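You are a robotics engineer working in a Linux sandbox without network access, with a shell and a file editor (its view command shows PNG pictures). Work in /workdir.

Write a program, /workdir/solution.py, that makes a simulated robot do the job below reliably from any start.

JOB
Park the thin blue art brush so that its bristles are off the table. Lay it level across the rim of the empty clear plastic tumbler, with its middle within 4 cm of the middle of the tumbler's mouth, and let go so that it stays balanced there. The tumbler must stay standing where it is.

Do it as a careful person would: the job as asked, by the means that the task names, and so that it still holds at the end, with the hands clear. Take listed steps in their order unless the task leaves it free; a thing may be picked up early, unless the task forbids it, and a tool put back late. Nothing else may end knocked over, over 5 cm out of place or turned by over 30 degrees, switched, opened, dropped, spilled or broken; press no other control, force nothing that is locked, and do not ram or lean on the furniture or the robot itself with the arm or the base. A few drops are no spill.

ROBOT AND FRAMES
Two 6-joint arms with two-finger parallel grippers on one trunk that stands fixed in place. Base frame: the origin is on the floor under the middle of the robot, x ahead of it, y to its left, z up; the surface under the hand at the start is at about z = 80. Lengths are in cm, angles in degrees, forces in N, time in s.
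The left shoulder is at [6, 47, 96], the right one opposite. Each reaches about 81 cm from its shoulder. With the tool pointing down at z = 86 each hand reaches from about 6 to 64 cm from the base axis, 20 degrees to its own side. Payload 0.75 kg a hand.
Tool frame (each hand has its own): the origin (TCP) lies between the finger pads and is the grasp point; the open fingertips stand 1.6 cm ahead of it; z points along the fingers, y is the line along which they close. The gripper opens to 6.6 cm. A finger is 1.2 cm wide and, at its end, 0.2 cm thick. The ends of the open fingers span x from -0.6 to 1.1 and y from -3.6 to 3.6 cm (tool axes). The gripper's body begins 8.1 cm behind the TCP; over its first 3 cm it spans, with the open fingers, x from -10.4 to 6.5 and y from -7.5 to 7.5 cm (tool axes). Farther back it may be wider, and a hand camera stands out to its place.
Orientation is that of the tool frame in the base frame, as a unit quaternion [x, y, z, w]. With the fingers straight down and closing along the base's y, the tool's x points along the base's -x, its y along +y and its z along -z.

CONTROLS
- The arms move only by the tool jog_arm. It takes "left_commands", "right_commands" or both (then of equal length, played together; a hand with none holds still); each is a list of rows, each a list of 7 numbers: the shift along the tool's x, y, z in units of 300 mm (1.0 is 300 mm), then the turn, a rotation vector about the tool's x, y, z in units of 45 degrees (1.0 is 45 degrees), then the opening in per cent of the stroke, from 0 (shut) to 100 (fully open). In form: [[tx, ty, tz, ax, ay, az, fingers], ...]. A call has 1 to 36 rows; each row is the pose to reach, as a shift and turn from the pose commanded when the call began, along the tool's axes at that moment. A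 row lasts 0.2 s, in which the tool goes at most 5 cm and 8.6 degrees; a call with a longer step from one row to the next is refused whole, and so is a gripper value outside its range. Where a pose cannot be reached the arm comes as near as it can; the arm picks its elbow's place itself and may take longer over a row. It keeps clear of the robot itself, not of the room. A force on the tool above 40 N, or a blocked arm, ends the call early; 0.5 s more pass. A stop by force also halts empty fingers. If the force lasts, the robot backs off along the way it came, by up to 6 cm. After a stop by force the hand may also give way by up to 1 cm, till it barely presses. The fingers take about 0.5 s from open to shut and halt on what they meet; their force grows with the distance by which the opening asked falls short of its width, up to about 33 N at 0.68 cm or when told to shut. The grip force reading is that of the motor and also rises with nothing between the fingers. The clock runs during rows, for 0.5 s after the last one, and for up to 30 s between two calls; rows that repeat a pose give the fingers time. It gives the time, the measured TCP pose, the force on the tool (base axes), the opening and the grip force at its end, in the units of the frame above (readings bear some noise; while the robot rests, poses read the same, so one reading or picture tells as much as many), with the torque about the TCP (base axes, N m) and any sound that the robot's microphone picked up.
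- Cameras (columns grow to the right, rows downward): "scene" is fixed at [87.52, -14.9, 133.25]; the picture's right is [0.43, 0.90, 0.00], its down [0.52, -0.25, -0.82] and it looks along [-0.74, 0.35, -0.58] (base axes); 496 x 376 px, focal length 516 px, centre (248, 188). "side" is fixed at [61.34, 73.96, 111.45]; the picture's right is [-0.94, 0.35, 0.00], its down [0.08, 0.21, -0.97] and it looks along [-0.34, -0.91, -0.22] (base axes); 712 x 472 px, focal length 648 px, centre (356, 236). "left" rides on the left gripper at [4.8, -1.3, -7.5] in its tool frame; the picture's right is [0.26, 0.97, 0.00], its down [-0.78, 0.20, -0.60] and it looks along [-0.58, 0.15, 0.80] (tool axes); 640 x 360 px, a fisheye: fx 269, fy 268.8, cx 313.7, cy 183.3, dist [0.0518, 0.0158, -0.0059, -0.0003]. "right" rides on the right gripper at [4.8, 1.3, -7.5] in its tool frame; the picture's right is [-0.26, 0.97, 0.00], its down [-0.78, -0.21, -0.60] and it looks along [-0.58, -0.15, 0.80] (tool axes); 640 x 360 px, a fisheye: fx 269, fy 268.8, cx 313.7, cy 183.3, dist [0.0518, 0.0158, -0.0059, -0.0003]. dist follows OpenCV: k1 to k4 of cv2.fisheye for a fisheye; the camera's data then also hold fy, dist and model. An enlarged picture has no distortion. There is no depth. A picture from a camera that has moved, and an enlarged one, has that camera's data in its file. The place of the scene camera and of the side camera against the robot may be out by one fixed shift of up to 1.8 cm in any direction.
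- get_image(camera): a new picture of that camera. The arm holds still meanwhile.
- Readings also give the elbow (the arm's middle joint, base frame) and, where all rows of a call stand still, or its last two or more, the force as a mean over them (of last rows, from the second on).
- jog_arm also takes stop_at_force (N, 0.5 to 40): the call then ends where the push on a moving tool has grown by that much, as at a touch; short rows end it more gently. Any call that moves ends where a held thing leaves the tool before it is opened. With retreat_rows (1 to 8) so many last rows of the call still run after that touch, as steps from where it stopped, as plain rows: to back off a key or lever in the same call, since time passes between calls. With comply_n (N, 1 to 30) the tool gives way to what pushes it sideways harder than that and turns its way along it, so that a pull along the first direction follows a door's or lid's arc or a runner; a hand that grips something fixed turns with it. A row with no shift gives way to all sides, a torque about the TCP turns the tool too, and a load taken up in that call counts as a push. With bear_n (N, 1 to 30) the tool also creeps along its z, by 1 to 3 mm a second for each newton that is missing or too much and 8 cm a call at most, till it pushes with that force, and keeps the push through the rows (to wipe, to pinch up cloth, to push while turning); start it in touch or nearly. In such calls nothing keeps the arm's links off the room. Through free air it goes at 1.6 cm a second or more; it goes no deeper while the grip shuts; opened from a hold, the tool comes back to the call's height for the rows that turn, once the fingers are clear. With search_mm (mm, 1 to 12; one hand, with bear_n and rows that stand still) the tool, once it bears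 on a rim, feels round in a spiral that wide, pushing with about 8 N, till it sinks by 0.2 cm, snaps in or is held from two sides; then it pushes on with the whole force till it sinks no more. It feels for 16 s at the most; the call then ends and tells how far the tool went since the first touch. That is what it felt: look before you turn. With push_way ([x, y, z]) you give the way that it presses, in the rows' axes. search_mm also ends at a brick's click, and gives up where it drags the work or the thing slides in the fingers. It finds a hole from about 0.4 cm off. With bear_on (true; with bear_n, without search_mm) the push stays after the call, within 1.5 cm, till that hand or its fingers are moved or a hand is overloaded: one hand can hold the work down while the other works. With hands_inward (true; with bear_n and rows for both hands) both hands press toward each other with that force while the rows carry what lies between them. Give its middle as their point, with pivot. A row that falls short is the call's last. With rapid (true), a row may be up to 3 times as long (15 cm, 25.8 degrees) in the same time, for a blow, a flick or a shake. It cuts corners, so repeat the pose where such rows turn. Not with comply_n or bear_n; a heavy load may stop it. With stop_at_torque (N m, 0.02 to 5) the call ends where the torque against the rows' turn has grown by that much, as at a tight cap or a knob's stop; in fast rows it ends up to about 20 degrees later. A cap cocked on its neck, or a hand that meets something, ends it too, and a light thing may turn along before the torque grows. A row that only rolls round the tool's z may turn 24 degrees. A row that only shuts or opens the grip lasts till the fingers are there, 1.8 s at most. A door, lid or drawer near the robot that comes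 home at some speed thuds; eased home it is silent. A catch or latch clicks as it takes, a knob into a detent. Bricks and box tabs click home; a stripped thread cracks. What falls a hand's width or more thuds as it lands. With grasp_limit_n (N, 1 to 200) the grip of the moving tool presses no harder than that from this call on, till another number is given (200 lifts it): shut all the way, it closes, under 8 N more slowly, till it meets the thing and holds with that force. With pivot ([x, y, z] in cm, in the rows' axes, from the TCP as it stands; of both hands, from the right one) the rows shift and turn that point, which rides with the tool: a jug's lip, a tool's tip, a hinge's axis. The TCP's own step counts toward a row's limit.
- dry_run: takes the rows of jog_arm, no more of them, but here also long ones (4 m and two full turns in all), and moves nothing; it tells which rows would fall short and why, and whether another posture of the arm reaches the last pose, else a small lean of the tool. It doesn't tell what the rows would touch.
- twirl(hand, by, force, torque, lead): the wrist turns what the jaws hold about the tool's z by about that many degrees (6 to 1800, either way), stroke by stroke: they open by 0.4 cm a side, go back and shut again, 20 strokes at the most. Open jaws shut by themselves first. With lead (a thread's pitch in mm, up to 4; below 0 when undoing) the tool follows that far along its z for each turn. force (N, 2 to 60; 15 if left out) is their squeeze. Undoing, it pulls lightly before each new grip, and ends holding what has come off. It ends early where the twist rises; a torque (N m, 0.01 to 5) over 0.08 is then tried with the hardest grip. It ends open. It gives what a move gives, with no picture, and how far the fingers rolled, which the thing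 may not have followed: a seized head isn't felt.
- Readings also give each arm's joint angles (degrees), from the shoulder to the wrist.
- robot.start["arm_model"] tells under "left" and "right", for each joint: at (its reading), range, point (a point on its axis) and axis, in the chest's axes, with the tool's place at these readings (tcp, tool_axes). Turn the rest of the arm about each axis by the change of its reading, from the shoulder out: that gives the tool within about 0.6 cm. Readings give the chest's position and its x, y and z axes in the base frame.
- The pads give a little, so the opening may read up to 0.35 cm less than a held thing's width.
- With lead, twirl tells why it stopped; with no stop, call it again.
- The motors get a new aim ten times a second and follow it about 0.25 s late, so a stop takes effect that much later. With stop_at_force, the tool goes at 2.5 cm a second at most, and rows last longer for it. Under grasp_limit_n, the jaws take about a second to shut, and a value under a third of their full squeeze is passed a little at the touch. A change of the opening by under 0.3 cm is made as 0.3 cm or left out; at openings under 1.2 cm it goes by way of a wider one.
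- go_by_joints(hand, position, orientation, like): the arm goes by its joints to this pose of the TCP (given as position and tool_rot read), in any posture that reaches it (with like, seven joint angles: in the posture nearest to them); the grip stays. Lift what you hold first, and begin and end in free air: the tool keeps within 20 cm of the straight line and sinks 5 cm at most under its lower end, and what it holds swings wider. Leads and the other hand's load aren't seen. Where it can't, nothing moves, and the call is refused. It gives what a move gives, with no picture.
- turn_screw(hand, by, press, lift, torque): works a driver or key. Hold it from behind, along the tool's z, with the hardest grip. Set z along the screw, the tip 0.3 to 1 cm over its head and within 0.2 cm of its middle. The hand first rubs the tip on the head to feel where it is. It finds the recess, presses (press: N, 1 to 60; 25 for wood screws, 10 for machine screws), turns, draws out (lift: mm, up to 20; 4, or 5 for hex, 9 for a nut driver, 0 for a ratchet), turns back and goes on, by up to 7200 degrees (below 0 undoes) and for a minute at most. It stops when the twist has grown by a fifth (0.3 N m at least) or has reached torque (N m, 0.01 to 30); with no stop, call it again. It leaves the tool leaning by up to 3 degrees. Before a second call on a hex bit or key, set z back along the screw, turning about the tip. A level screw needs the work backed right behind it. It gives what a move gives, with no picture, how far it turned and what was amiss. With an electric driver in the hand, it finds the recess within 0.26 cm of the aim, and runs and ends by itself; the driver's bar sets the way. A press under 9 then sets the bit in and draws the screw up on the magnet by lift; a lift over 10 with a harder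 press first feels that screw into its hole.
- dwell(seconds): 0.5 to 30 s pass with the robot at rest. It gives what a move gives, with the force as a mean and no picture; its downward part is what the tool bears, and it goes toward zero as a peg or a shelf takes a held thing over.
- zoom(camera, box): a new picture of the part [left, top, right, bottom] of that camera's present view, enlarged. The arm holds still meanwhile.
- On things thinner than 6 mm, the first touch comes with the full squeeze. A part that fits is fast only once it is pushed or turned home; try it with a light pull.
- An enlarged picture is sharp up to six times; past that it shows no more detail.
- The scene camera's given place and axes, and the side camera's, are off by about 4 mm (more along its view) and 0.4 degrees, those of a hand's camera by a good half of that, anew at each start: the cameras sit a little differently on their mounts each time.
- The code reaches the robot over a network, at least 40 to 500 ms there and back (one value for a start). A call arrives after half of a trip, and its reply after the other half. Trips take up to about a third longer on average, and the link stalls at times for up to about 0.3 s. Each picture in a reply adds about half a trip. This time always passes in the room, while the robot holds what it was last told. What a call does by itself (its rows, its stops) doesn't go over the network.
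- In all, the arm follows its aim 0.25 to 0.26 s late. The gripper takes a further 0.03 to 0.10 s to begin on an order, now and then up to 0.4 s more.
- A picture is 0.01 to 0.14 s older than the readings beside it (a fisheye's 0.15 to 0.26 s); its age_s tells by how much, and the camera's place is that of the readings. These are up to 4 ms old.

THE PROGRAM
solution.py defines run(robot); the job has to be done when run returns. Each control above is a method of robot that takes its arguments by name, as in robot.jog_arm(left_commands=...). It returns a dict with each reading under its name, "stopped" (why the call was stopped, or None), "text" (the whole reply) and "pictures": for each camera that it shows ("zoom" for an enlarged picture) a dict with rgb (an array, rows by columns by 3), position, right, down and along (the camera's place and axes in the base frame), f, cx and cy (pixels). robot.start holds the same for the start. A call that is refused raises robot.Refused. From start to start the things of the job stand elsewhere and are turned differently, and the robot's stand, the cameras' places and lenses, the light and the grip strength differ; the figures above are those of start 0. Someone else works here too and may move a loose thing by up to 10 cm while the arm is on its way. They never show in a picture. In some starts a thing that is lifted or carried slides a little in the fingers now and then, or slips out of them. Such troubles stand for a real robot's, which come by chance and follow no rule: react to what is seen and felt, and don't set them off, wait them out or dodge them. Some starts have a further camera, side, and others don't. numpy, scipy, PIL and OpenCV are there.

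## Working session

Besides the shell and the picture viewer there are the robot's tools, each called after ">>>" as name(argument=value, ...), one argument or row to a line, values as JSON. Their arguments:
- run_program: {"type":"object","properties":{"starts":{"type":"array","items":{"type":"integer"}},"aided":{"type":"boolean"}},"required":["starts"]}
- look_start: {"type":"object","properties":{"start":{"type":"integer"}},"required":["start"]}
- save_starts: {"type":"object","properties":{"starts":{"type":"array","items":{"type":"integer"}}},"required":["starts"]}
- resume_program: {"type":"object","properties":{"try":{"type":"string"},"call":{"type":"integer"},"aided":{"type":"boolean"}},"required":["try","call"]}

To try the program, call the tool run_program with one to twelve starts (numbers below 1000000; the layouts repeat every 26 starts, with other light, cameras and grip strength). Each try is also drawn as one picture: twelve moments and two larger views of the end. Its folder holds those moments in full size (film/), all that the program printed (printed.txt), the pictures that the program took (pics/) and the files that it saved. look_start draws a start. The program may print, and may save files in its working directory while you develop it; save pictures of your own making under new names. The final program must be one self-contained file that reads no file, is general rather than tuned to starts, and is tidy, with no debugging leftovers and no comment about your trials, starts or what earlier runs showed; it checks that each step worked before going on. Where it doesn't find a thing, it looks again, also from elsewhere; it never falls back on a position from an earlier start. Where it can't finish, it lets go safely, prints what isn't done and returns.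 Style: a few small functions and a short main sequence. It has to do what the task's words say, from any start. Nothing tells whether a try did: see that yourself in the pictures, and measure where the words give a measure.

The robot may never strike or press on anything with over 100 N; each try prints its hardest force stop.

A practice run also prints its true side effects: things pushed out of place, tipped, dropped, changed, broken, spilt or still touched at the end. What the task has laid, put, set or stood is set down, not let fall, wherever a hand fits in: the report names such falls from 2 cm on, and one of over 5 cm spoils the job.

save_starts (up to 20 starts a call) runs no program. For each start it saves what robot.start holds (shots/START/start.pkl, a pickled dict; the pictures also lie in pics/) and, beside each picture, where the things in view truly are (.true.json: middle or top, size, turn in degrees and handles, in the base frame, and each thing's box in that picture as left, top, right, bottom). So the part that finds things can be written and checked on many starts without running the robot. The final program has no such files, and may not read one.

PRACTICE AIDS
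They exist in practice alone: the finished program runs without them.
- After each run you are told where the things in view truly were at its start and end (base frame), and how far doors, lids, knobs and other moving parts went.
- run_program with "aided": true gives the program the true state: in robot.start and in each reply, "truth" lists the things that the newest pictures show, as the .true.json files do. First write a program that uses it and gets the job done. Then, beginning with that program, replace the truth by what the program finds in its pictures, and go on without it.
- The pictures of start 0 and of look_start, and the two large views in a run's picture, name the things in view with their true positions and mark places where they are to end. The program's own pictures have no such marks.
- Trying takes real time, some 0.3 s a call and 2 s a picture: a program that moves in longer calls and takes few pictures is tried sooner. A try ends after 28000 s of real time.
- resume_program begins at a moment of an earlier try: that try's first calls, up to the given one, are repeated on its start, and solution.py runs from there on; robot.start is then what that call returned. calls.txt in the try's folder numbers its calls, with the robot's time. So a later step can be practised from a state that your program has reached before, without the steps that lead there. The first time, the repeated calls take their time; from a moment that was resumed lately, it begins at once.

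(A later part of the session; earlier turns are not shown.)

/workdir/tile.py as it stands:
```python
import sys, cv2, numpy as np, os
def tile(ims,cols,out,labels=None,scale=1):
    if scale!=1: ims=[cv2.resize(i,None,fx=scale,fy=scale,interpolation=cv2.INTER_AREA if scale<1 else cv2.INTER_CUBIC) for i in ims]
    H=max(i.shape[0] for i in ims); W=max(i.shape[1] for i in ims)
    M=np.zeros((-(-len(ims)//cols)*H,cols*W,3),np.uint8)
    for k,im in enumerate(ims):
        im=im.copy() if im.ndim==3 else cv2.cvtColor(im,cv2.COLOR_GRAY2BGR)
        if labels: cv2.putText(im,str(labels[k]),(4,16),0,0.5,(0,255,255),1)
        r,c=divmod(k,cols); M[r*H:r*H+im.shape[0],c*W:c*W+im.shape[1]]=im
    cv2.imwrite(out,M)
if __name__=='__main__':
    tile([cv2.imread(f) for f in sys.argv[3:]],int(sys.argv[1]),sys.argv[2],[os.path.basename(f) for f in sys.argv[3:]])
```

```bash
cd /workdir; cat > data.py <<'E'
import pickle, glob, json, numpy as np
def thing(tr,name):
    c=[t for t in tr if t['name']==name and t['centre'][0]<63]
    return c[0] if c else None
def shot(i):
    s=pickle.load(open(f'shots/{i}/start.pkl','rb')); tr=[]
    for f in glob.glob(f'shots/{i}/pics/*.true.json'): tr+=json.load(open(f))['things']
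    return s,thing(tr,'art brush'),thing(tr,'plastic tumbler')
def shots(): return sorted(int(p.split('/')[1]) for p in glob.glob('shots/*'))
def log(d): return pickle.load(open(f'runs/{d}/log.pkl','rb'))
E
cat > fitcup.py <<'E'
import numpy as np, cv2, glob
from data import *
from scipy.optimize import minimize
from scipy.ndimage import map_coordinates, gaussian_filter
def proj(c,P):
    d=P-c['position']; z=d@c['along']
    return c['cx']+c['f']*(d@c['right'])/z-.5,c['cy']+c['f']*(d@c['down'])/z-.5
a=np.linspace(0,2*np.pi,180,endpoint=False); U=np.c_[np.cos(a),np.sin(a),0*a]
items=[]
for d in sorted(glob.glob('runs/006*')):
    L=log(d[5:]); c=thing(L[0][1]['truth'],'plastic tumbler')
    for t,r in L:
        if t=='zcup': items.append((r['pictures']['zoom'],np.array([*c['centre'][:2],80.])))
def ridge(p,s):
    g=p['rgb'].astype(np.float32).min(2)
    return gaussian_filter(np.clip(g-cv2.morphologyEx(cv2.GaussianBlur(g,(0,0),1),cv2.MORPH_OPEN,np.ones((15,15))),0,50),s)
rings=np.array([[4.4,7.15],[4.1,6.3],[4.0,5.7],[2.75,.1]])
def score(R,p,C,rings):
    P=np.concatenate([C+U*r+[0,0,z] for r,z in rings]); u,v=proj(p,P)
    return map_coordinates(R,[v,u],order=1).mean()
Cs=[c for p,c in items]
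for s in (8,4,2,1.5,1.5,1.5):
    Rs=[ridge(p,s) for p,c in items]
    for k,(p,c) in enumerate(items):
        Cs[k]=minimize(lambda x:-score(Rs[k],p,x,rings),Cs[k],method='Nelder-Mead',options=dict(initial_simplex=Cs[k]+np.r_[np.zeros((1,3)),np.eye(3)*.1*s])).x
    if s<=4:
      for j in range(4):
        best=None
        for dr in np.arange(-.2,.21,.02):
          for dz in np.arange(-.3,.31,.03):
            x=rings[j]+[dr,dz]
            if j==1 and x[1]>6.6: continue
            if j==2 and x[1]>rings[1,1]-.35: continue
            v=sum(score(Rs[k],items[k][0],Cs[k],[x]) for k in range(len(items)))
            if best is None or v>best[0]: best=(v,x)
        rings[j]=best[1]
      # keep mean distance honest
      sc=np.mean([np.linalg.norm(c-p['position'])/np.linalg.norm(C-p['position']) for (p,c),C in zip(items,Cs)])
      print(s,rings.round(3).tolist(),sc)
for (p,c),C in zip(items,Cs): print((C-c).round(2),end=' ')
from tile import tile
ims=[]
for (p,c),C in list(zip(items,Cs))[:6]:
    im=p['rgb'][:,:,::-1].copy()
    for r,z in rings:
        u,v=proj(p,C+U[::4]*r+[0,0,z])
        for x,y in zip(u,v): cv2.circle(im,(int(x+.5),int(y+.5)),1,(0,0,255),-1)
    ims.append(im)
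tile(ims,3,'v/a.png')
E
python3 fitcup.py
```

```text
4 [[4.46, 6.97], [4.16, 6.18], [4.02, 5.7], [2.73, 0.25]] 1.0363476896321135
2 [[4.46, 7.0], [4.2, 6.15], [4.04, 5.61], [2.73, 0.28]] 1.0377506854369656
1.5 [[4.46, 7.0], [4.2, 6.15], [4.04, 5.61], [2.73, 0.31]] 1.0368582641448778
1.5 [[4.46, 7.03], [4.2, 6.15], [4.04, 5.61], [2.73, 0.31]] 1.0373215737961212
1.5 [[4.46, 7.03], [4.2, 6.15], [4.04, 5.61], [2.73, 0.31]] 1.0373964430246232
[ 0.75 -0.94  2.33] [ 0.7  -0.51  2.54] [ 1.07 -1.26  3.08] [ 0.82 -1.05  2.09] [-2.07  1.19  2.95] [1.26 1.22 1.97] [1.19 0.73 3.  ] [-0.87  0.65  2.86] [1.18 1.01 2.14] [-1.72  0.8   3.37] [ 1.46 -0.93  3.32] [ 0.08 -2.06  2.11] 
```

View /workdir/v/a.png

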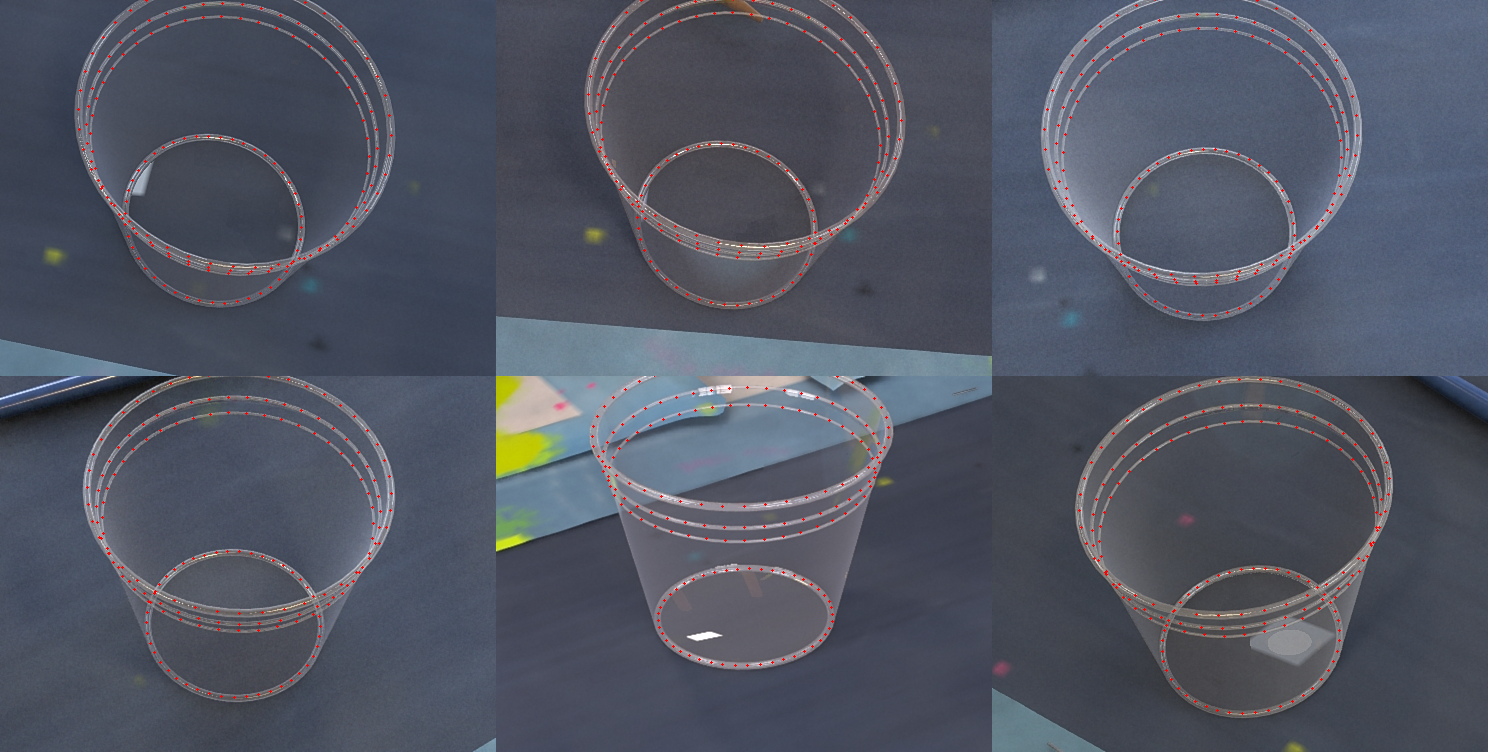

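```bash
cd /workdir; cat > geo.py <<'E'
import numpy as np, cv2
def project(cam, pts):
    d=np.asarray(pts,float)-cam['position']
    x,y,z=d@cam['right'],d@cam['down'],d@cam['along']
    if cam.get('model')=='fisheye':
        r=np.hypot(x,y)+1e-9; t=np.arctan2(r,z); k=cam['dist']; t2=t*t
        s=t*(1+t2*(k[0]+t2*(k[1]+t2*(k[2]+t2*k[3]))))/r
    else: s=1/np.maximum(z,1e-3)
    return cam['cx']+cam['f']*s*x-.5, cam['cy']+cam.get('fy',cam['f'])*s*y-.5
def rect(cam,c,yaw,L,W,res,z=80.47):
    a=np.radians(yaw); ex=np.array([np.cos(a),np.sin(a),0]); ey=np.array([-np.sin(a),np.cos(a),0])
    s,t=np.meshgrid(np.arange(-L,L,res),np.arange(-W,W,res))
    P=np.array([c[0],c[1],z])+s[...,None]*ex+t[...,None]*ey
    u,v=project(cam,P)
    return cv2.remap(cam['rgb'],u.astype(np.float32),v.astype(np.float32),cv2.INTER_LINEAR)
E
python3 - <<'E'
from geo import *; from data import *; from tile import tile
L=log('004_start0'); z=[r for t,r in L if t=='zoom']
ims=[rect(z[2]['pictures']['zoom'],[33.4,9.7],-92,13,1.8,.02)[:,:,::-1]]
for d,t in (('006_start2','hover98'),('006_start7','hover91'),('006_start12','hover85'),('006_start10','closed')):
    for tt,r in log(d):
        if tt==t:
            b=thing(r['truth'],'art brush'); ims.append(rect(list(r['pictures'].values())[0],b['centre'],b['yaw'],13,1.8,.02)[:,:,::-1])
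ims=[i.copy() for i in ims]
for im in ims:
    for k in range(27): cv2.line(im,(k*50,0),(k*50,12 if (k-13)%5 else 25),(0,255,255),1)
tile(ims,1,'v/a.png')
ims=[]
for i in range(0,40):
    s,b,c=shot(i); im=rect(s['pictures']['scene'],b['centre'],b['yaw'],14,2.5,.08)
    ims.append(im[:,:,::-1])
tile(ims,4,'v/b.png')
E
```

```text
(no output)
```

View /workdir/v/a.png

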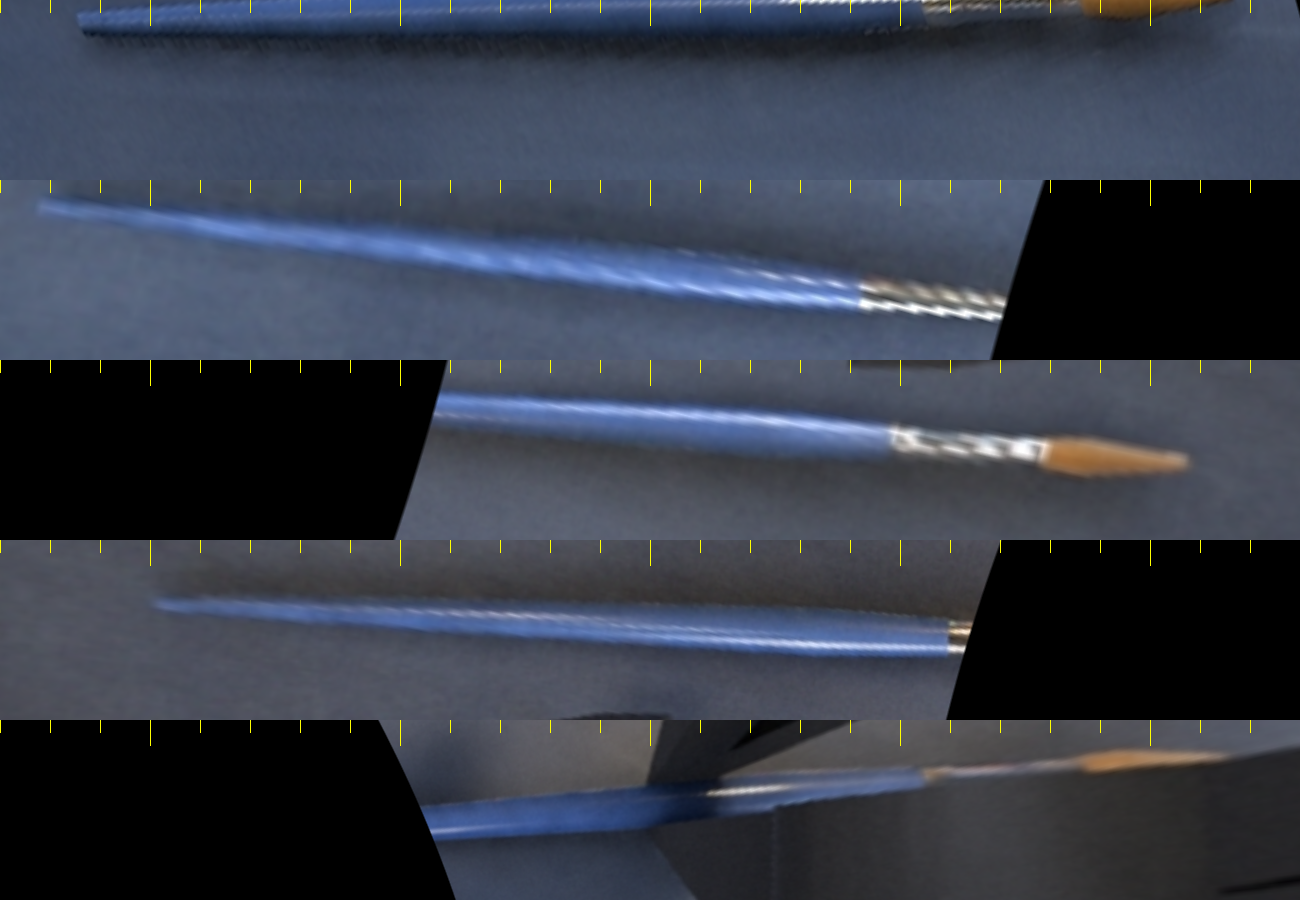

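View /workdir/v/b.png

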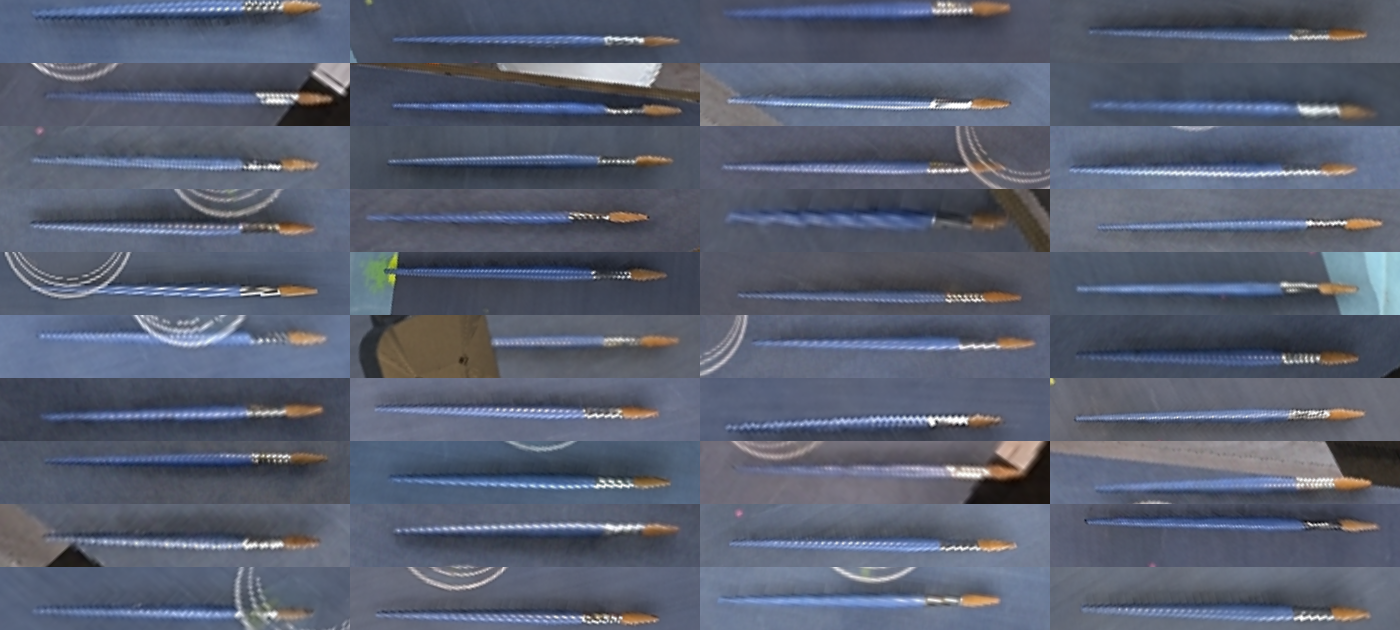

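```bash
cd /workdir; mkdir -p src; cat > src/a_vision.py <<'E'
"""Lay the thin blue art brush level across the rim of the empty clear tumbler."""
import itertools
from collections import namedtuple

import cv2
import numpy as np
from scipy.spatial.transform import Rotation

# Lengths are in cm and angles in degrees.
TABLE_Z = 80.0
UP = np.array([0.0, 0.0, 1.0])
WORK_MIDDLE = np.array([42.0, 0.0, TABLE_Z])

# The tumbler shows as four bright rings: (radius, height), from the rim down to the foot.
RINGS = ((4.63, 7.14), (4.36, 6.23), (4.19, 5.67), (2.83, 0.17))
RIM_HEIGHT, RIM_RADIUS, FOOT_RADIUS = 7.3, 4.75, 2.95

# Places along the brush, from its middle toward the bristles.
HANDLE_END, FERRULE_START, BRISTLE_START, BRISTLE_TIP = -11.3, 5.3, 8.4, 11.3
BALANCE_POINT = 0.8
BRUSH_RADIUS = 0.45

Brush = namedtuple("Brush", "middle way score")      # way points to the bristles
Tumbler = namedtuple("Tumbler", "mouth axis score")


# ---------------------------------------------------------------- pictures

def unit(v):
    return v / np.linalg.norm(v, axis=-1, keepdims=True)


def heading(degrees):
    return np.array([np.cos(np.radians(degrees)), np.sin(np.radians(degrees)), 0.0])


def bearing(v):
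    return np.degrees(np.arctan2(v[1], v[0]))


def project(cam, points):
    """Pixel columns and rows of points of the base frame."""
    axes = np.array([cam["right"], cam["down"], cam["along"]], np.float32)
    seen = (points - cam["position"]).astype(np.float32) @ axes.T
    x, y, z = seen[..., 0], seen[..., 1], seen[..., 2]
    if cam.get("model") == "fisheye":
        r = np.hypot(x, y) + 1e-6
        t = np.arctan2(r, z)
        scale = t * (1 + sum(float(k) * t ** (2 * i + 2) for i, k in enumerate(cam["dist"]))) / r
    else:
        scale = 1 / np.maximum(z, 1e-2)
    return (float(cam["cx"]) - 0.5 + float(cam["f"]) * scale * x,
            float(cam["cy"]) - 0.5 + float(cam.get("fy", cam["f"])) * scale * y)


def sample(image, cam, points):
    """The image's values at an array (n, m, 3) of points; zero outside the picture."""
    parts = [points[i:i + 8000] for i in range(0, len(points), 8000)]
    return np.concatenate([cv2.remap(image, *project(cam, p), cv2.INTER_LINEAR) for p in parts])


def lattice(*axes):
    return np.stack(np.meshgrid(*axes, indexing="ij"), -1).reshape(-1, len(axes))


def span(half, step):
    n = int(round(half / step))
    return np.arange(-n, n + 1) * step


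def climb(score, start, steps, rounds=4):
    """Pattern search for the best of a vectorised score; returns (place, score)."""
    moves = lattice(*[(0, -s, s) if s else (0,) for s in steps])
    best = np.array(start, float)
    for size in 0.5 ** np.arange(rounds):
        for _ in range(8):
            values = score(best + moves * size)
            best = best + moves[values.argmax()] * size
            if values.argmax() == 0:
                break
    return best, float(values.max())


def peaks(places, values, apart, count):
    """The best few places that lie apart from each other."""
    values, found = values.copy(), []
    for _ in range(count):
        found.append(places[values.argmax()])
        values[np.linalg.norm(places - found[-1], axis=1) < apart] = -np.inf
    return found


# ---------------------------------------------------------------- the tumbler

def ring_points(poses, rings, count):
    """Points on the rings for poses (mouth x, y, z, slope of the axis in x and y)."""
    axis = unit(np.c_[poses[:, 3:5], np.ones(len(poses))])
    first = unit(np.cross([0.0, 1.0, 0.0], axis))
    turn = np.linspace(0, 2 * np.pi, count, endpoint=False)
    shape = np.vstack([np.c_[r * np.cos(turn), r * np.sin(turn), np.full(count, h - RIM_HEIGHT)]
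                       for r, h in rings])
    return poses[:, None, :3] + shape @ np.stack([first, np.cross(axis, first), axis], 1)


def bright_lines(cam, pixels_per_cm):
    """Map of thin pale lines, less the clutter about them."""
    grey = cv2.GaussianBlur(cam["rgb"].min(2).astype(np.float32), (0, 0), max(0.6, 0.04 * pixels_per_cm))
    size = 2 * max(2, int(0.25 * pixels_per_cm)) + 1
    disc = cv2.getStructuringElement(cv2.MORPH_ELLIPSE, (size, size))
    lines = np.tanh(cv2.morphologyEx(grey, cv2.MORPH_TOPHAT, disc) / 25)
    return lines - cv2.GaussianBlur(lines, (0, 0), size)


def ring_cover(cam, pose, pixels_per_cm):
    """The share of the rim and foot rings along which the picture shows a pale line."""
    grey = cv2.GaussianBlur(cam["rgb"].min(2).astype(np.float32), (0, 0), 0.7)
    pixels = np.dstack(project(cam, ring_points(pose[None], RINGS[::3], 90).reshape(2, 90, 3)))
    along = unit(np.roll(pixels, -1, 1) - np.roll(pixels, 1, 1))
    aside = along[..., ::-1] * np.float32([1, -1]) * float(max(2.0, 0.2 * pixels_per_cm))
    on, left, right = (cv2.remap(grey, pixels + k * aside, None, cv2.INTER_LINEAR) for k in (0, 1, -1))
    return float(np.mean(on - np.maximum(left, right) > 4))


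def find_tumbler(cam, near, reach):
    """The best fit of the tumbler's rings within reach (x, y) of a place on the table."""
    on_hand = cam.get("model") == "fisheye"
    mouth = np.array([near[0], near[1], TABLE_Z + RIM_HEIGHT])
    pixels_per_cm = cam["f"] / np.linalg.norm(mouth - cam["position"])
    sharp = bright_lines(cam, pixels_per_cm)
    soft = cv2.GaussianBlur(sharp, (0, 0), 0.12 * pixels_per_cm)

    def match(image, rings, count):
        return lambda poses: sample(image, cam, ring_points(poses, rings, count)).mean(1)

    # A hand's camera is tilted by some degrees, which shifts the foot against the rim.
    poses = np.r_[mouth, 0, 0] + lattice(span(reach[0], 0.3), span(reach[1], 0.3),
                                         span(0.8 if on_hand else 0, 0.4), [0], [0])
    rough = match(soft, RINGS[:3] if on_hand else RINGS, 32)(poses)
    tilts = lattice([0], [0], [0], span(0.14 * on_hand, 0.02), span(0.14 * on_hand, 0.02))
    fits = []
    for pose in peaks(poses, rough, 0.7, 6):
        pose = pose + tilts[match(soft, RINGS[3:], 48)(pose + tilts).argmax()]
        steps = (0.15, 0.15, 0.3, 0.015 * on_hand, 0.015 * on_hand)
        fits.append(climb(match(sharp, RINGS[:1] + RINGS + RINGS[3:], 72), pose, steps))
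    pose = max(fits, key=lambda fit: fit[1])[0]
    return Tumbler(pose[:3], unit(np.r_[pose[3:], 1.0]), ring_cover(cam, pose, pixels_per_cm))


# ---------------------------------------------------------------- the brush

def colour_maps(cam):
    """How deep blue and how orange each pixel is, and a layer of ones."""
    r, g, b = cv2.split(cam["rgb"].astype(np.float32))
    return cv2.merge([b - np.maximum(r, g), np.minimum(r - b, 3 * (r - g)), np.ones_like(r)])


def find_brush(cam, near, reach, z=TABLE_Z + BRUSH_RADIUS):
    """The best fit of the brush, lying level at height z, within reach of a place."""
    cell = 0.2 if reach > 15 else 0.125
    ticks = span(reach + BRISTLE_TIP + 1, cell)
    n = len(ticks)
    plane = lattice(ticks + near[0], ticks + near[1], [z]).reshape(n, n, 3).transpose(1, 0, 2)
    view = cv2.GaussianBlur(sample(colour_maps(cam), cam, plane), (0, 0), 0.14 / cell)
    s = span(BRISTLE_TIP + 1.5, cell)
    handle = 1.0 * ((s > HANDLE_END) & (s < FERRULE_START))
    bristles = 1.0 * ((s > BRISTLE_START) & (s < BRISTLE_TIP))
    across = np.ones((int(2.2 / cell) | 1, 1), np.uint8)
    allowed = np.hypot(*np.meshgrid(ticks, ticks)) <= reach
    best = Brush(None, None, -np.inf)
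    for yaw in np.arange(0, 180, 1.5):
        turn = cv2.getRotationMatrix2D(((n - 1) / 2, (n - 1) / 2), yaw, 1)
        blue, orange, seen = cv2.split(cv2.warpAffine(view, turn, (n, n)))
        seen = cv2.erode(seen, across) > 0.99
        blue = seen * np.tanh(np.maximum(cv2.morphologyEx(blue, cv2.MORPH_TOPHAT, across) - 4, 0) / 18)
        orange = seen * np.clip(np.minimum(orange, cv2.morphologyEx(orange, cv2.MORPH_TOPHAT, across)) / 45, 0, 1)
        for sign in (1, -1):
            def along(image, weights):
                return cv2.filter2D(image, -1, cell * weights[None, ::sign], borderType=cv2.BORDER_CONSTANT)
            stem = along(blue, 2 * handle - 1) - 0.15 * along(seen.astype(np.float32), handle)
            tuft = along(orange, 1.5 * bristles - 0.5)
            score = allowed * np.maximum(stem, 0) * (0.3 + 0.7 * np.clip(tuft / 2.9, 0, 1))
            row, column = np.unravel_index(score.argmax(), score.shape)
            if score[row, column] > best.score:
                shift = ticks[column] * heading(yaw) + ticks[row] * heading(yaw + 90)
                best = Brush(np.r_[near[:2], z] + shift, sign * heading(yaw), float(score[row, column]))
    return best
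E
cat > t_fixed.py <<'E'
import sys,time; sys.path.insert(0,'src')
from a_vision import *; from data import *
from multiprocessing import Pool
cv2.setNumThreads(1)
def one(i):
    s,b,c=shot(i); o=f'{i:3d}'
    for cam in ('scene','side'):
        p=s['pictures'][cam]; t=time.time()
        T=find_tumbler(p,WORK_MIDDLE,(20,32)); t1=time.time(); B=find_brush(p,WORK_MIDDLE,36); t2=time.time()
        eb=np.linalg.norm(B.middle[:2]-b['centre'][:2]); ey=(bearing(B.way)-b['yaw']+180)%360-180
        o+=f" |{cam} T {np.linalg.norm(T.mouth[:2]-c['centre'][:2]):4.1f} {T.score:.2f} B {eb:4.1f} {ey:4.0f} {B.score:4.1f}"
    return o+f' {t1-t:.1f} {t2-t1:.1f}'
with Pool(2) as P:
    for o in P.map(one,[i for i in shots() if int(sys.argv[1])<=i<int(sys.argv[2])]): print(o)
E
time python3 t_fixed.py 0 40
```

```text
  0 |scene T  0.7 0.98 B  1.9   -1  7.8 |side T  1.6 0.52 B  2.6   -1  4.1 0.3 2.7
  1 |scene T  1.0 0.90 B  1.0    0  7.9 |side T  1.2 0.83 B 39.7 -144  2.3 0.2 2.5
  2 |scene T  2.1 0.79 B  1.9    0 11.0 |side T  0.3 0.57 B  1.7    2  2.0 0.4 3.1
  3 |scene T  0.1 0.96 B  0.3    0  7.5 |side T  0.6 0.78 B  1.0   -1  6.8 0.4 3.0
  4 |scene T  1.3 0.92 B  1.3    0  8.7 |side T  0.9 0.82 B  1.3   -2  6.9 0.3 2.4
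  5 |scene T  1.1 0.91 B  1.5    2 10.8 |side T  1.4 0.54 B  1.9    2  9.8 0.4 2.1
  6 |scene T  0.3 0.98 B  1.0    0  6.0 |side T  0.5 0.70 B  0.6   -1 10.4 0.4 2.5
  7 |scene T  1.7 0.86 B  1.2    2  8.6 |side T  2.0 0.63 B  2.8    1  6.3 0.4 2.6
  8 |scene T  0.4 0.93 B  0.4    1  8.1 |side T  0.8 0.54 B  2.3   -0  6.3 0.4 2.9
  9 |scene T  0.4 0.89 B  0.4    0  7.2 |side T  0.9 0.34 B  2.3   -1  3.5 0.5 3.0
 10 |scene T  0.7 0.94 B  1.5   -0  6.7 |side T  2.1 0.78 B  3.5   -0  9.1 0.5 2.2
 11 |scene T  1.2 0.86 B  1.3    0  4.0 |side T  1.8 0.91 B  2.4    0  9.7 0.4 2.8
 12 |scene T  0.5 0.96 B  0.8    0  4.0 |side T  0.3 0.73 B  0.7   -4 10.4 0.3 2.4
 13 |scene T  1.2 0.88 B  1.7    0 10.7 |side T  1.1 0.83 B  1.1   -1  8.6 0.3 2.3
 14 |scene T  0.6 0.97 B  1.0    2  8.4 |side T  0.6 0.98 B  1.9    0  9.2 0.3 2.1
 15 |scene T  1.0 0.89 B  1.2   -1  9.7 |side T  0.1 0.72 B  0.7   -1  7.7 0.3 3.0
 16 |scene T  0.3 0.87 B  0.7    0  5.7 |side T  1.3 0.63 B  0.5   -2  9.6 0.5 2.2
 17 |scene T  0.5 0.95 B  0.9    2 10.4 |side T  1.2 0.81 B  1.6    0  4.2 0.3 2.8
 18 |scene T  0.8 0.82 B  1.1    1  7.3 |side T  0.7 0.71 B  1.2   -0  8.7 0.4 2.2
 19 |scene T  0.9 0.94 B  1.0    0 10.1 |side T  1.5 0.23 B  1.3    2  9.6 0.3 2.7
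 20 |scene T  0.9 1.00 B  0.8    0  4.4 |side T  0.4 0.77 B  0.7   -2  8.4 0.5 2.4
 21 |scene T  0.9 0.83 B  1.0   -0  3.4 |side T  1.0 0.94 B  1.3   -0  9.5 0.4 2.2
 22 |scene T  1.3 0.89 B  1.3   -0  9.8 |side T  0.1 0.83 B  0.5    1  5.3 0.3 3.0
 23 |scene T  0.9 0.93 B  1.3   -0  6.8 |side T  0.5 0.62 B  1.9   -0  2.9 0.4 3.1
 24 |scene T  0.5 0.91 B  0.4   -1 10.5 |side T  0.9 0.75 B  1.3    2  1.2 0.3 3.2
 25 |scene T  0.7 0.93 B  0.8    2  7.7 |side T  1.3 0.91 B  1.0   -2  8.9 0.3 2.2
 26 |scene T  1.4 0.94 B  1.7   -1  5.0 |side T  0.6 0.61 B  2.3   -1  5.4 0.4 2.8
 27 |scene T  1.1 0.99 B  0.5   -2  9.0 |side T  1.0 0.97 B  2.1    1  6.6 0.5 2.8
 28 |scene T  1.2 0.96 B  1.4    0  9.4 |side T  0.6 0.87 B  0.9    2  7.4 0.5 3.1
 29 |scene T  0.5 0.92 B  0.8    0  7.7 |side T  2.1 0.44 B  2.5   -1 10.3 0.5 3.0
 30 |scene T  0.3 0.94 B  0.1    0  7.3 |side T  2.5 0.39 B  2.9   -4  6.5 0.4 3.3
 31 |scene T  0.8 0.95 B  0.9   -2  9.4 |side T  1.0 0.85 B  1.1    2 10.3 0.5 3.1
 32 |scene T  0.5 0.93 B  0.4    0  2.3 |side T  2.0 0.38 B  2.9   -2  5.6 0.3 3.8
 33 |scene T  0.7 0.91 B  1.0   -0  4.4 |side T  0.4 0.40 B  1.1   -4  2.7 0.3 3.8
 34 |scene T  0.6 0.88 B  0.8    1  9.5 |side T  0.3 0.77 B  1.5    1  6.4 0.4 2.9
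 35 |scene T  1.2 0.97 B  1.2    0 10.3 |side T  0.7 0.93 B  1.5   -1  8.2 0.5 3.4
 36 |scene T  1.0 0.90 B  1.4    1  4.8 |side T  1.8 0.99 B  2.2    2  9.1 0.4 3.3
 37 |scene T  1.4 0.96 B  1.8    2  6.6 |side T  0.8 0.76 B  1.0    0  6.4 0.7 3.6
 38 |scene T  1.4 0.91 B  1.6    0  9.4 |side T  0.5 0.68 B  1.2    0  9.6 0.5 3.3
 39 |scene T  0.4 0.96 B  1.1    0  9.1 |side T  0.2 0.87 B  0.5    0  2.8 0.4 2.8
real	2m12.229s
user	3m55.359s
sys	0m11.762s
```

```bash
cd /workdir; cat > t_hand.py <<'E'
import sys,time,glob; sys.path.insert(0,'src')
from a_vision import *; from data import *
from multiprocessing import Pool
cv2.setNumThreads(1)
def one(d):
    out=[]; L=log(d[5:]); last=None
    for t,r in L:
        if 'time' in r: last=r
        if 'time' in r or 'pictures' not in r: continue
        side,p=list(r['pictures'].items())[0]
        if p.get('model')!='fisheye': continue
        b=thing(r['truth'],'art brush'); c=thing(r['truth'],'plastic tumbler'); tcp=np.array(last[side+'_position'])
        o=f'{d[9:]:8s} {t:8s}'
        if t.startswith('hover') :
            B=find_brush(p,tcp,13); e=B.middle[:2]-b['centre'][:2]; w=heading(b['yaw'])[:2]
            vis=(Rotation.from_quat(last[side+'_tool_rot']).inv().apply(heading(b['yaw']))[0]<0)
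            o+=f" B along {e@w:4.1f} across {e[0]*w[1]-e[1]*w[0]:4.1f} yaw {(bearing(B.way)-b['yaw']+180)%360-180:4.0f} sc {B.score:4.1f} {'vis' if vis else 'hid'}"
            if not vis: o=o[:17]
        if t in('hover98','over','near','lower0','lower1','away') and c:
            T=find_tumbler(p,np.array(c['centre'])+[1,-1,0],(4,4))
            o+=f" T {(T.mouth-[*c['centre'][:2],87.3]).round(2)} ax {np.degrees(T.axis[:2]).round(1)} {T.score:.2f}"
            if t[:4] in('near','lowe'):
                g=tcp+Rotation.from_quat(last[side+'_tool_rot']).apply([0,0,1.15])
                o+=f" gap {(g-T.mouth)@T.axis-.45:.2f} true {b['centre'][2]-87.72:.2f} tilt {b['tilt']}"
        if len(o)>17: out.append(o)
    return out
with Pool(2) as P:
    for o in P.map(one,sorted(glob.glob('runs/006*'))): print('\n'.join(o))
E
time python3 t_hand.py
```

```text
start1   hover98  T [-0.31  1.16  0.14] ax [ 0.3 -2.3] 0.30
start1   over     T [ 0.23  0.93 -0.31] ax [ 0.4 -1.6] 0.46
start10  hover98  B along -0.1 across -1.2 yaw   -4 sc  6.6 vis T [-0.2  -0.34 -0.45] ax [ 3.1 -2.2] 0.82
start10  hover91  B along -0.0 across -0.7 yaw   -4 sc  6.3 vis
start10  hover85  B along  0.1 across -0.4 yaw   -5 sc  6.2 vis
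start10  over     T [-0.09 -0.19 -0.05] ax [ 2.9 -2.7] 0.53
start10  near     T [-0.09 -0.18 -0.01] ax [ 2.9 -2.6] 0.53 gap 4.46 true 4.18 tilt 1
start10  lower0   T [ 0.04 -0.42 -0.22] ax [ 2.7 -2.8] 0.46 gap 0.20 true -0.22 tilt 1
start10  away     T [-0.11 -0.14 -0.04] ax [ 2.5 -2.3] 0.68
start11  hover98  B along  1.1 across -0.7 yaw   -2 sc  7.0 vis T [-0.43  0.16 -0.42] ax [ 2.1 -1.9] 0.88
start11  hover91  B along  0.9 across -0.6 yaw   -3 sc  6.9 vis
start11  hover85  B along  4.0 across  2.9 yaw   -7 sc  6.3 vis
start11  over     T [-0.18  0.22  0.16] ax [ 1.9 -1.9] 0.73
start12  hover98  T [0.46 1.72 0.16] ax [-0.6 -2.4] 0.91
start12  over     T [0.19 0.59 0.08] ax [ 0.4 -2.5] 0.65
start12  near     T [0.06 0.57 0.03] ax [-0.4 -2.6] 0.63 gap 3.00 true 2.98 tilt 1
start12  lower0   T [0.08 0.5  0.06] ax [-0.1 -2.2] 0.65 gap 0.51 true 0.58 tilt 1
start12  lower1   T [ 0.06  0.46 -0.14] ax [ 0.1 -2.2] 0.63 gap -0.18 true -0.22 tilt 1
start12  away     T [0.14 0.78 0.08] ax [-0.5 -2.5] 0.86
start2   hover98  T [1.08 0.24 0.05] ax [-0.7  1.7] 0.56
start2   over     T [ 0.04 -0.64 -0.36] ax [-0.1  1.9] 0.68
start2   near     T [-0.07 -0.61 -0.44] ax [-0.5  1.9] 0.66 gap 3.51 true 3.08 tilt 19
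start2   lower0   T [-0.09 -0.55 -0.36] ax [-0.5  1.8] 0.66 gap 1.96 true 1.68 tilt 19
start2   lower1   T [-0.09 -0.55 -0.36] ax [-0.5  1.4] 0.71 gap 1.29 true 0.98 tilt 19
start2   away     T [ 0.02 -0.81 -0.31] ax [-0.4  1.8] 0.88
start3   hover98  B along -1.5 across  1.8 yaw    2 sc  5.8 vis T [ 1.41 -0.27 -0.36] ax [-3.5  3.2] 0.71
start3   hover91  B along -1.3 across  1.3 yaw    2 sc  5.6 vis
start3   hover85  B along -3.4 across  0.2 yaw    2 sc  8.5 vis
start3   over     T [ 0.96 -0.38 -0.79] ax [-2.6  3.7] 0.80
start4   hover98  T [-0.73 -0.27 -1.1 ] ax [3.8 1.4] 0.87
start4   over     T [-0.16  0.2  -0.14] ax [3.6 1.9] 0.78
start5   hover98  B along  0.2 across  0.5 yaw    3 sc  7.0 vis T [-0.11  0.41 -0.55] ax [0.9 0.5] 0.91
start5   hover91  B along  0.1 across  0.2 yaw    3 sc  6.7 vis
start5   hover85  B along  0.1 across  0.1 yaw    3 sc  6.6 vis
start5   over     T [ 0.12 -0.02 -0.22] ax [1.9 0.6] 0.70
start5   near     T [ 0.04  0.03 -0.22] ax [1.3 0.8] 0.71 gap 3.36 true 3.08 tilt 1
start5   lower0   T [ 0.1   0.03 -0.21] ax [1.7 0.6] 0.66 gap 1.46 true 1.18 tilt 1
start5   lower1   T [ 0.04  0.03 -0.22] ax [0.5 0.4] 0.67 gap 0.96 true 0.68 tilt 1
start5   away     T [-0.01 -0.06  0.01] ax [1.1 0.8] 0.87
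start6   hover98  T [-0.2  -0.19 -0.3 ] ax [-0.2  3.2] 0.73
start6   over     T [ 0.72 -1.    1.36] ax [-2.6  4.4] 0.90
start7   hover98  B along -0.5 across  0.8 yaw    4 sc  6.7 vis T [-0.33  1.34 -0.99] ax [ 1.9 -0.1] 0.58
start7   hover91  B along -0.5 across  0.6 yaw    4 sc  6.2 vis
start7   hover85  B along -0.7 across  0.5 yaw    6 sc  6.0 vis
start7   over     T [-0.07  0.33 -0.42] ax [2.6 0.3] 0.69
start7   near     T [-0.11  0.39 -0.47] ax [1.9 0.5] 0.70 gap 3.78 true 3.18 tilt 2
start7   lower0   T [ 0.01  0.39 -0.46] ax [2.5 0.5] 0.64 gap 1.52 true 0.98 tilt 2
start7   lower1   T [ 0.02  0.41 -0.39] ax [1.8 0.5] 0.65 gap 0.66 true 0.18 tilt 2
start7   away     T [-0.2   0.37 -0.38] ax [1.8 0.1] 0.87
start8   hover98  T [ 0.14 -1.47  0.29] ax [-0.1  3.7] 0.55
start8   over     T [-0.22 -0.87 -0.45] ax [-0.4  3.4] 0.13
start9   hover98  T [ 4.54  2.21 -0.74] ax [-12.6   7.3] 0.06
start9   over     T [-0.89 -0.92 -2.21] ax [1.2 4.1] 0.66
start9   near     T [-0.31 -0.12 -0.66] ax [-0.4  2.6] 0.48 gap 4.27 true 3.98 tilt 35
start9   lower0   T [-0.29  0.07 -0.56] ax [-0.2  2.3] 0.38 gap 0.28 true 0.08 tilt 36
start9   away     T [-0.44 -0.17 -0.35] ax [-0.4  2.2] 0.43
real	2m23.193s
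user	4m33.220s
sys	0m0.892s
```

```bash
cd /workdir; cat > t_scale.py <<'E'
import sys,time,glob; sys.path.insert(0,'src')
from a_vision import *; from data import *; from tile import tile
rat=[]
for i in range(0,40,2):
    s,b,c=shot(i)
    for cam in ('scene','side'):
        p=s['pictures'][cam]; T=find_tumbler(p,np.array(c['centre']),(3,3))
        if T.score>.8: rat.append(np.linalg.norm(T.mouth-p['position'])/np.linalg.norm([*c['centre'][:2],87.3]-p['position']))
print(np.mean(rat),np.std(rat),len(rat))
ims=[];lab=[]
for i in (2,5,6,7,9,10,12):
    last=None
    for t,r in log(f'006_start{i}'):
        if 'time' in r: last=r; continue
        if t in('closed','near'):
            side,p=list(r['pictures'].items())[0]
            R=Rotation.from_quat(last[side+'_tool_rot']); tcp=np.array(last[side+'_position'])
            g=lattice(span(1.3,.02),np.arange(-13,7,.025),[1.15])[:,[1,0,2]]
            im=sample(p['rgb'],p,(tcp+R.apply(g)).reshape(131,-1,3))[:,:,::-1].copy()
            cv2.line(im,(520,0),(520,15),(0,255,255),1); cv2.line(im,(0,65),(15,65),(0,255,255),1)
            ims.append(im); lab.append(f'{i} {t}')
tile(ims,2,'v/a.png',lab)
E
python3 t_scale.py
```

```text
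1.0029234392930164 0.009522488182801294 28
```

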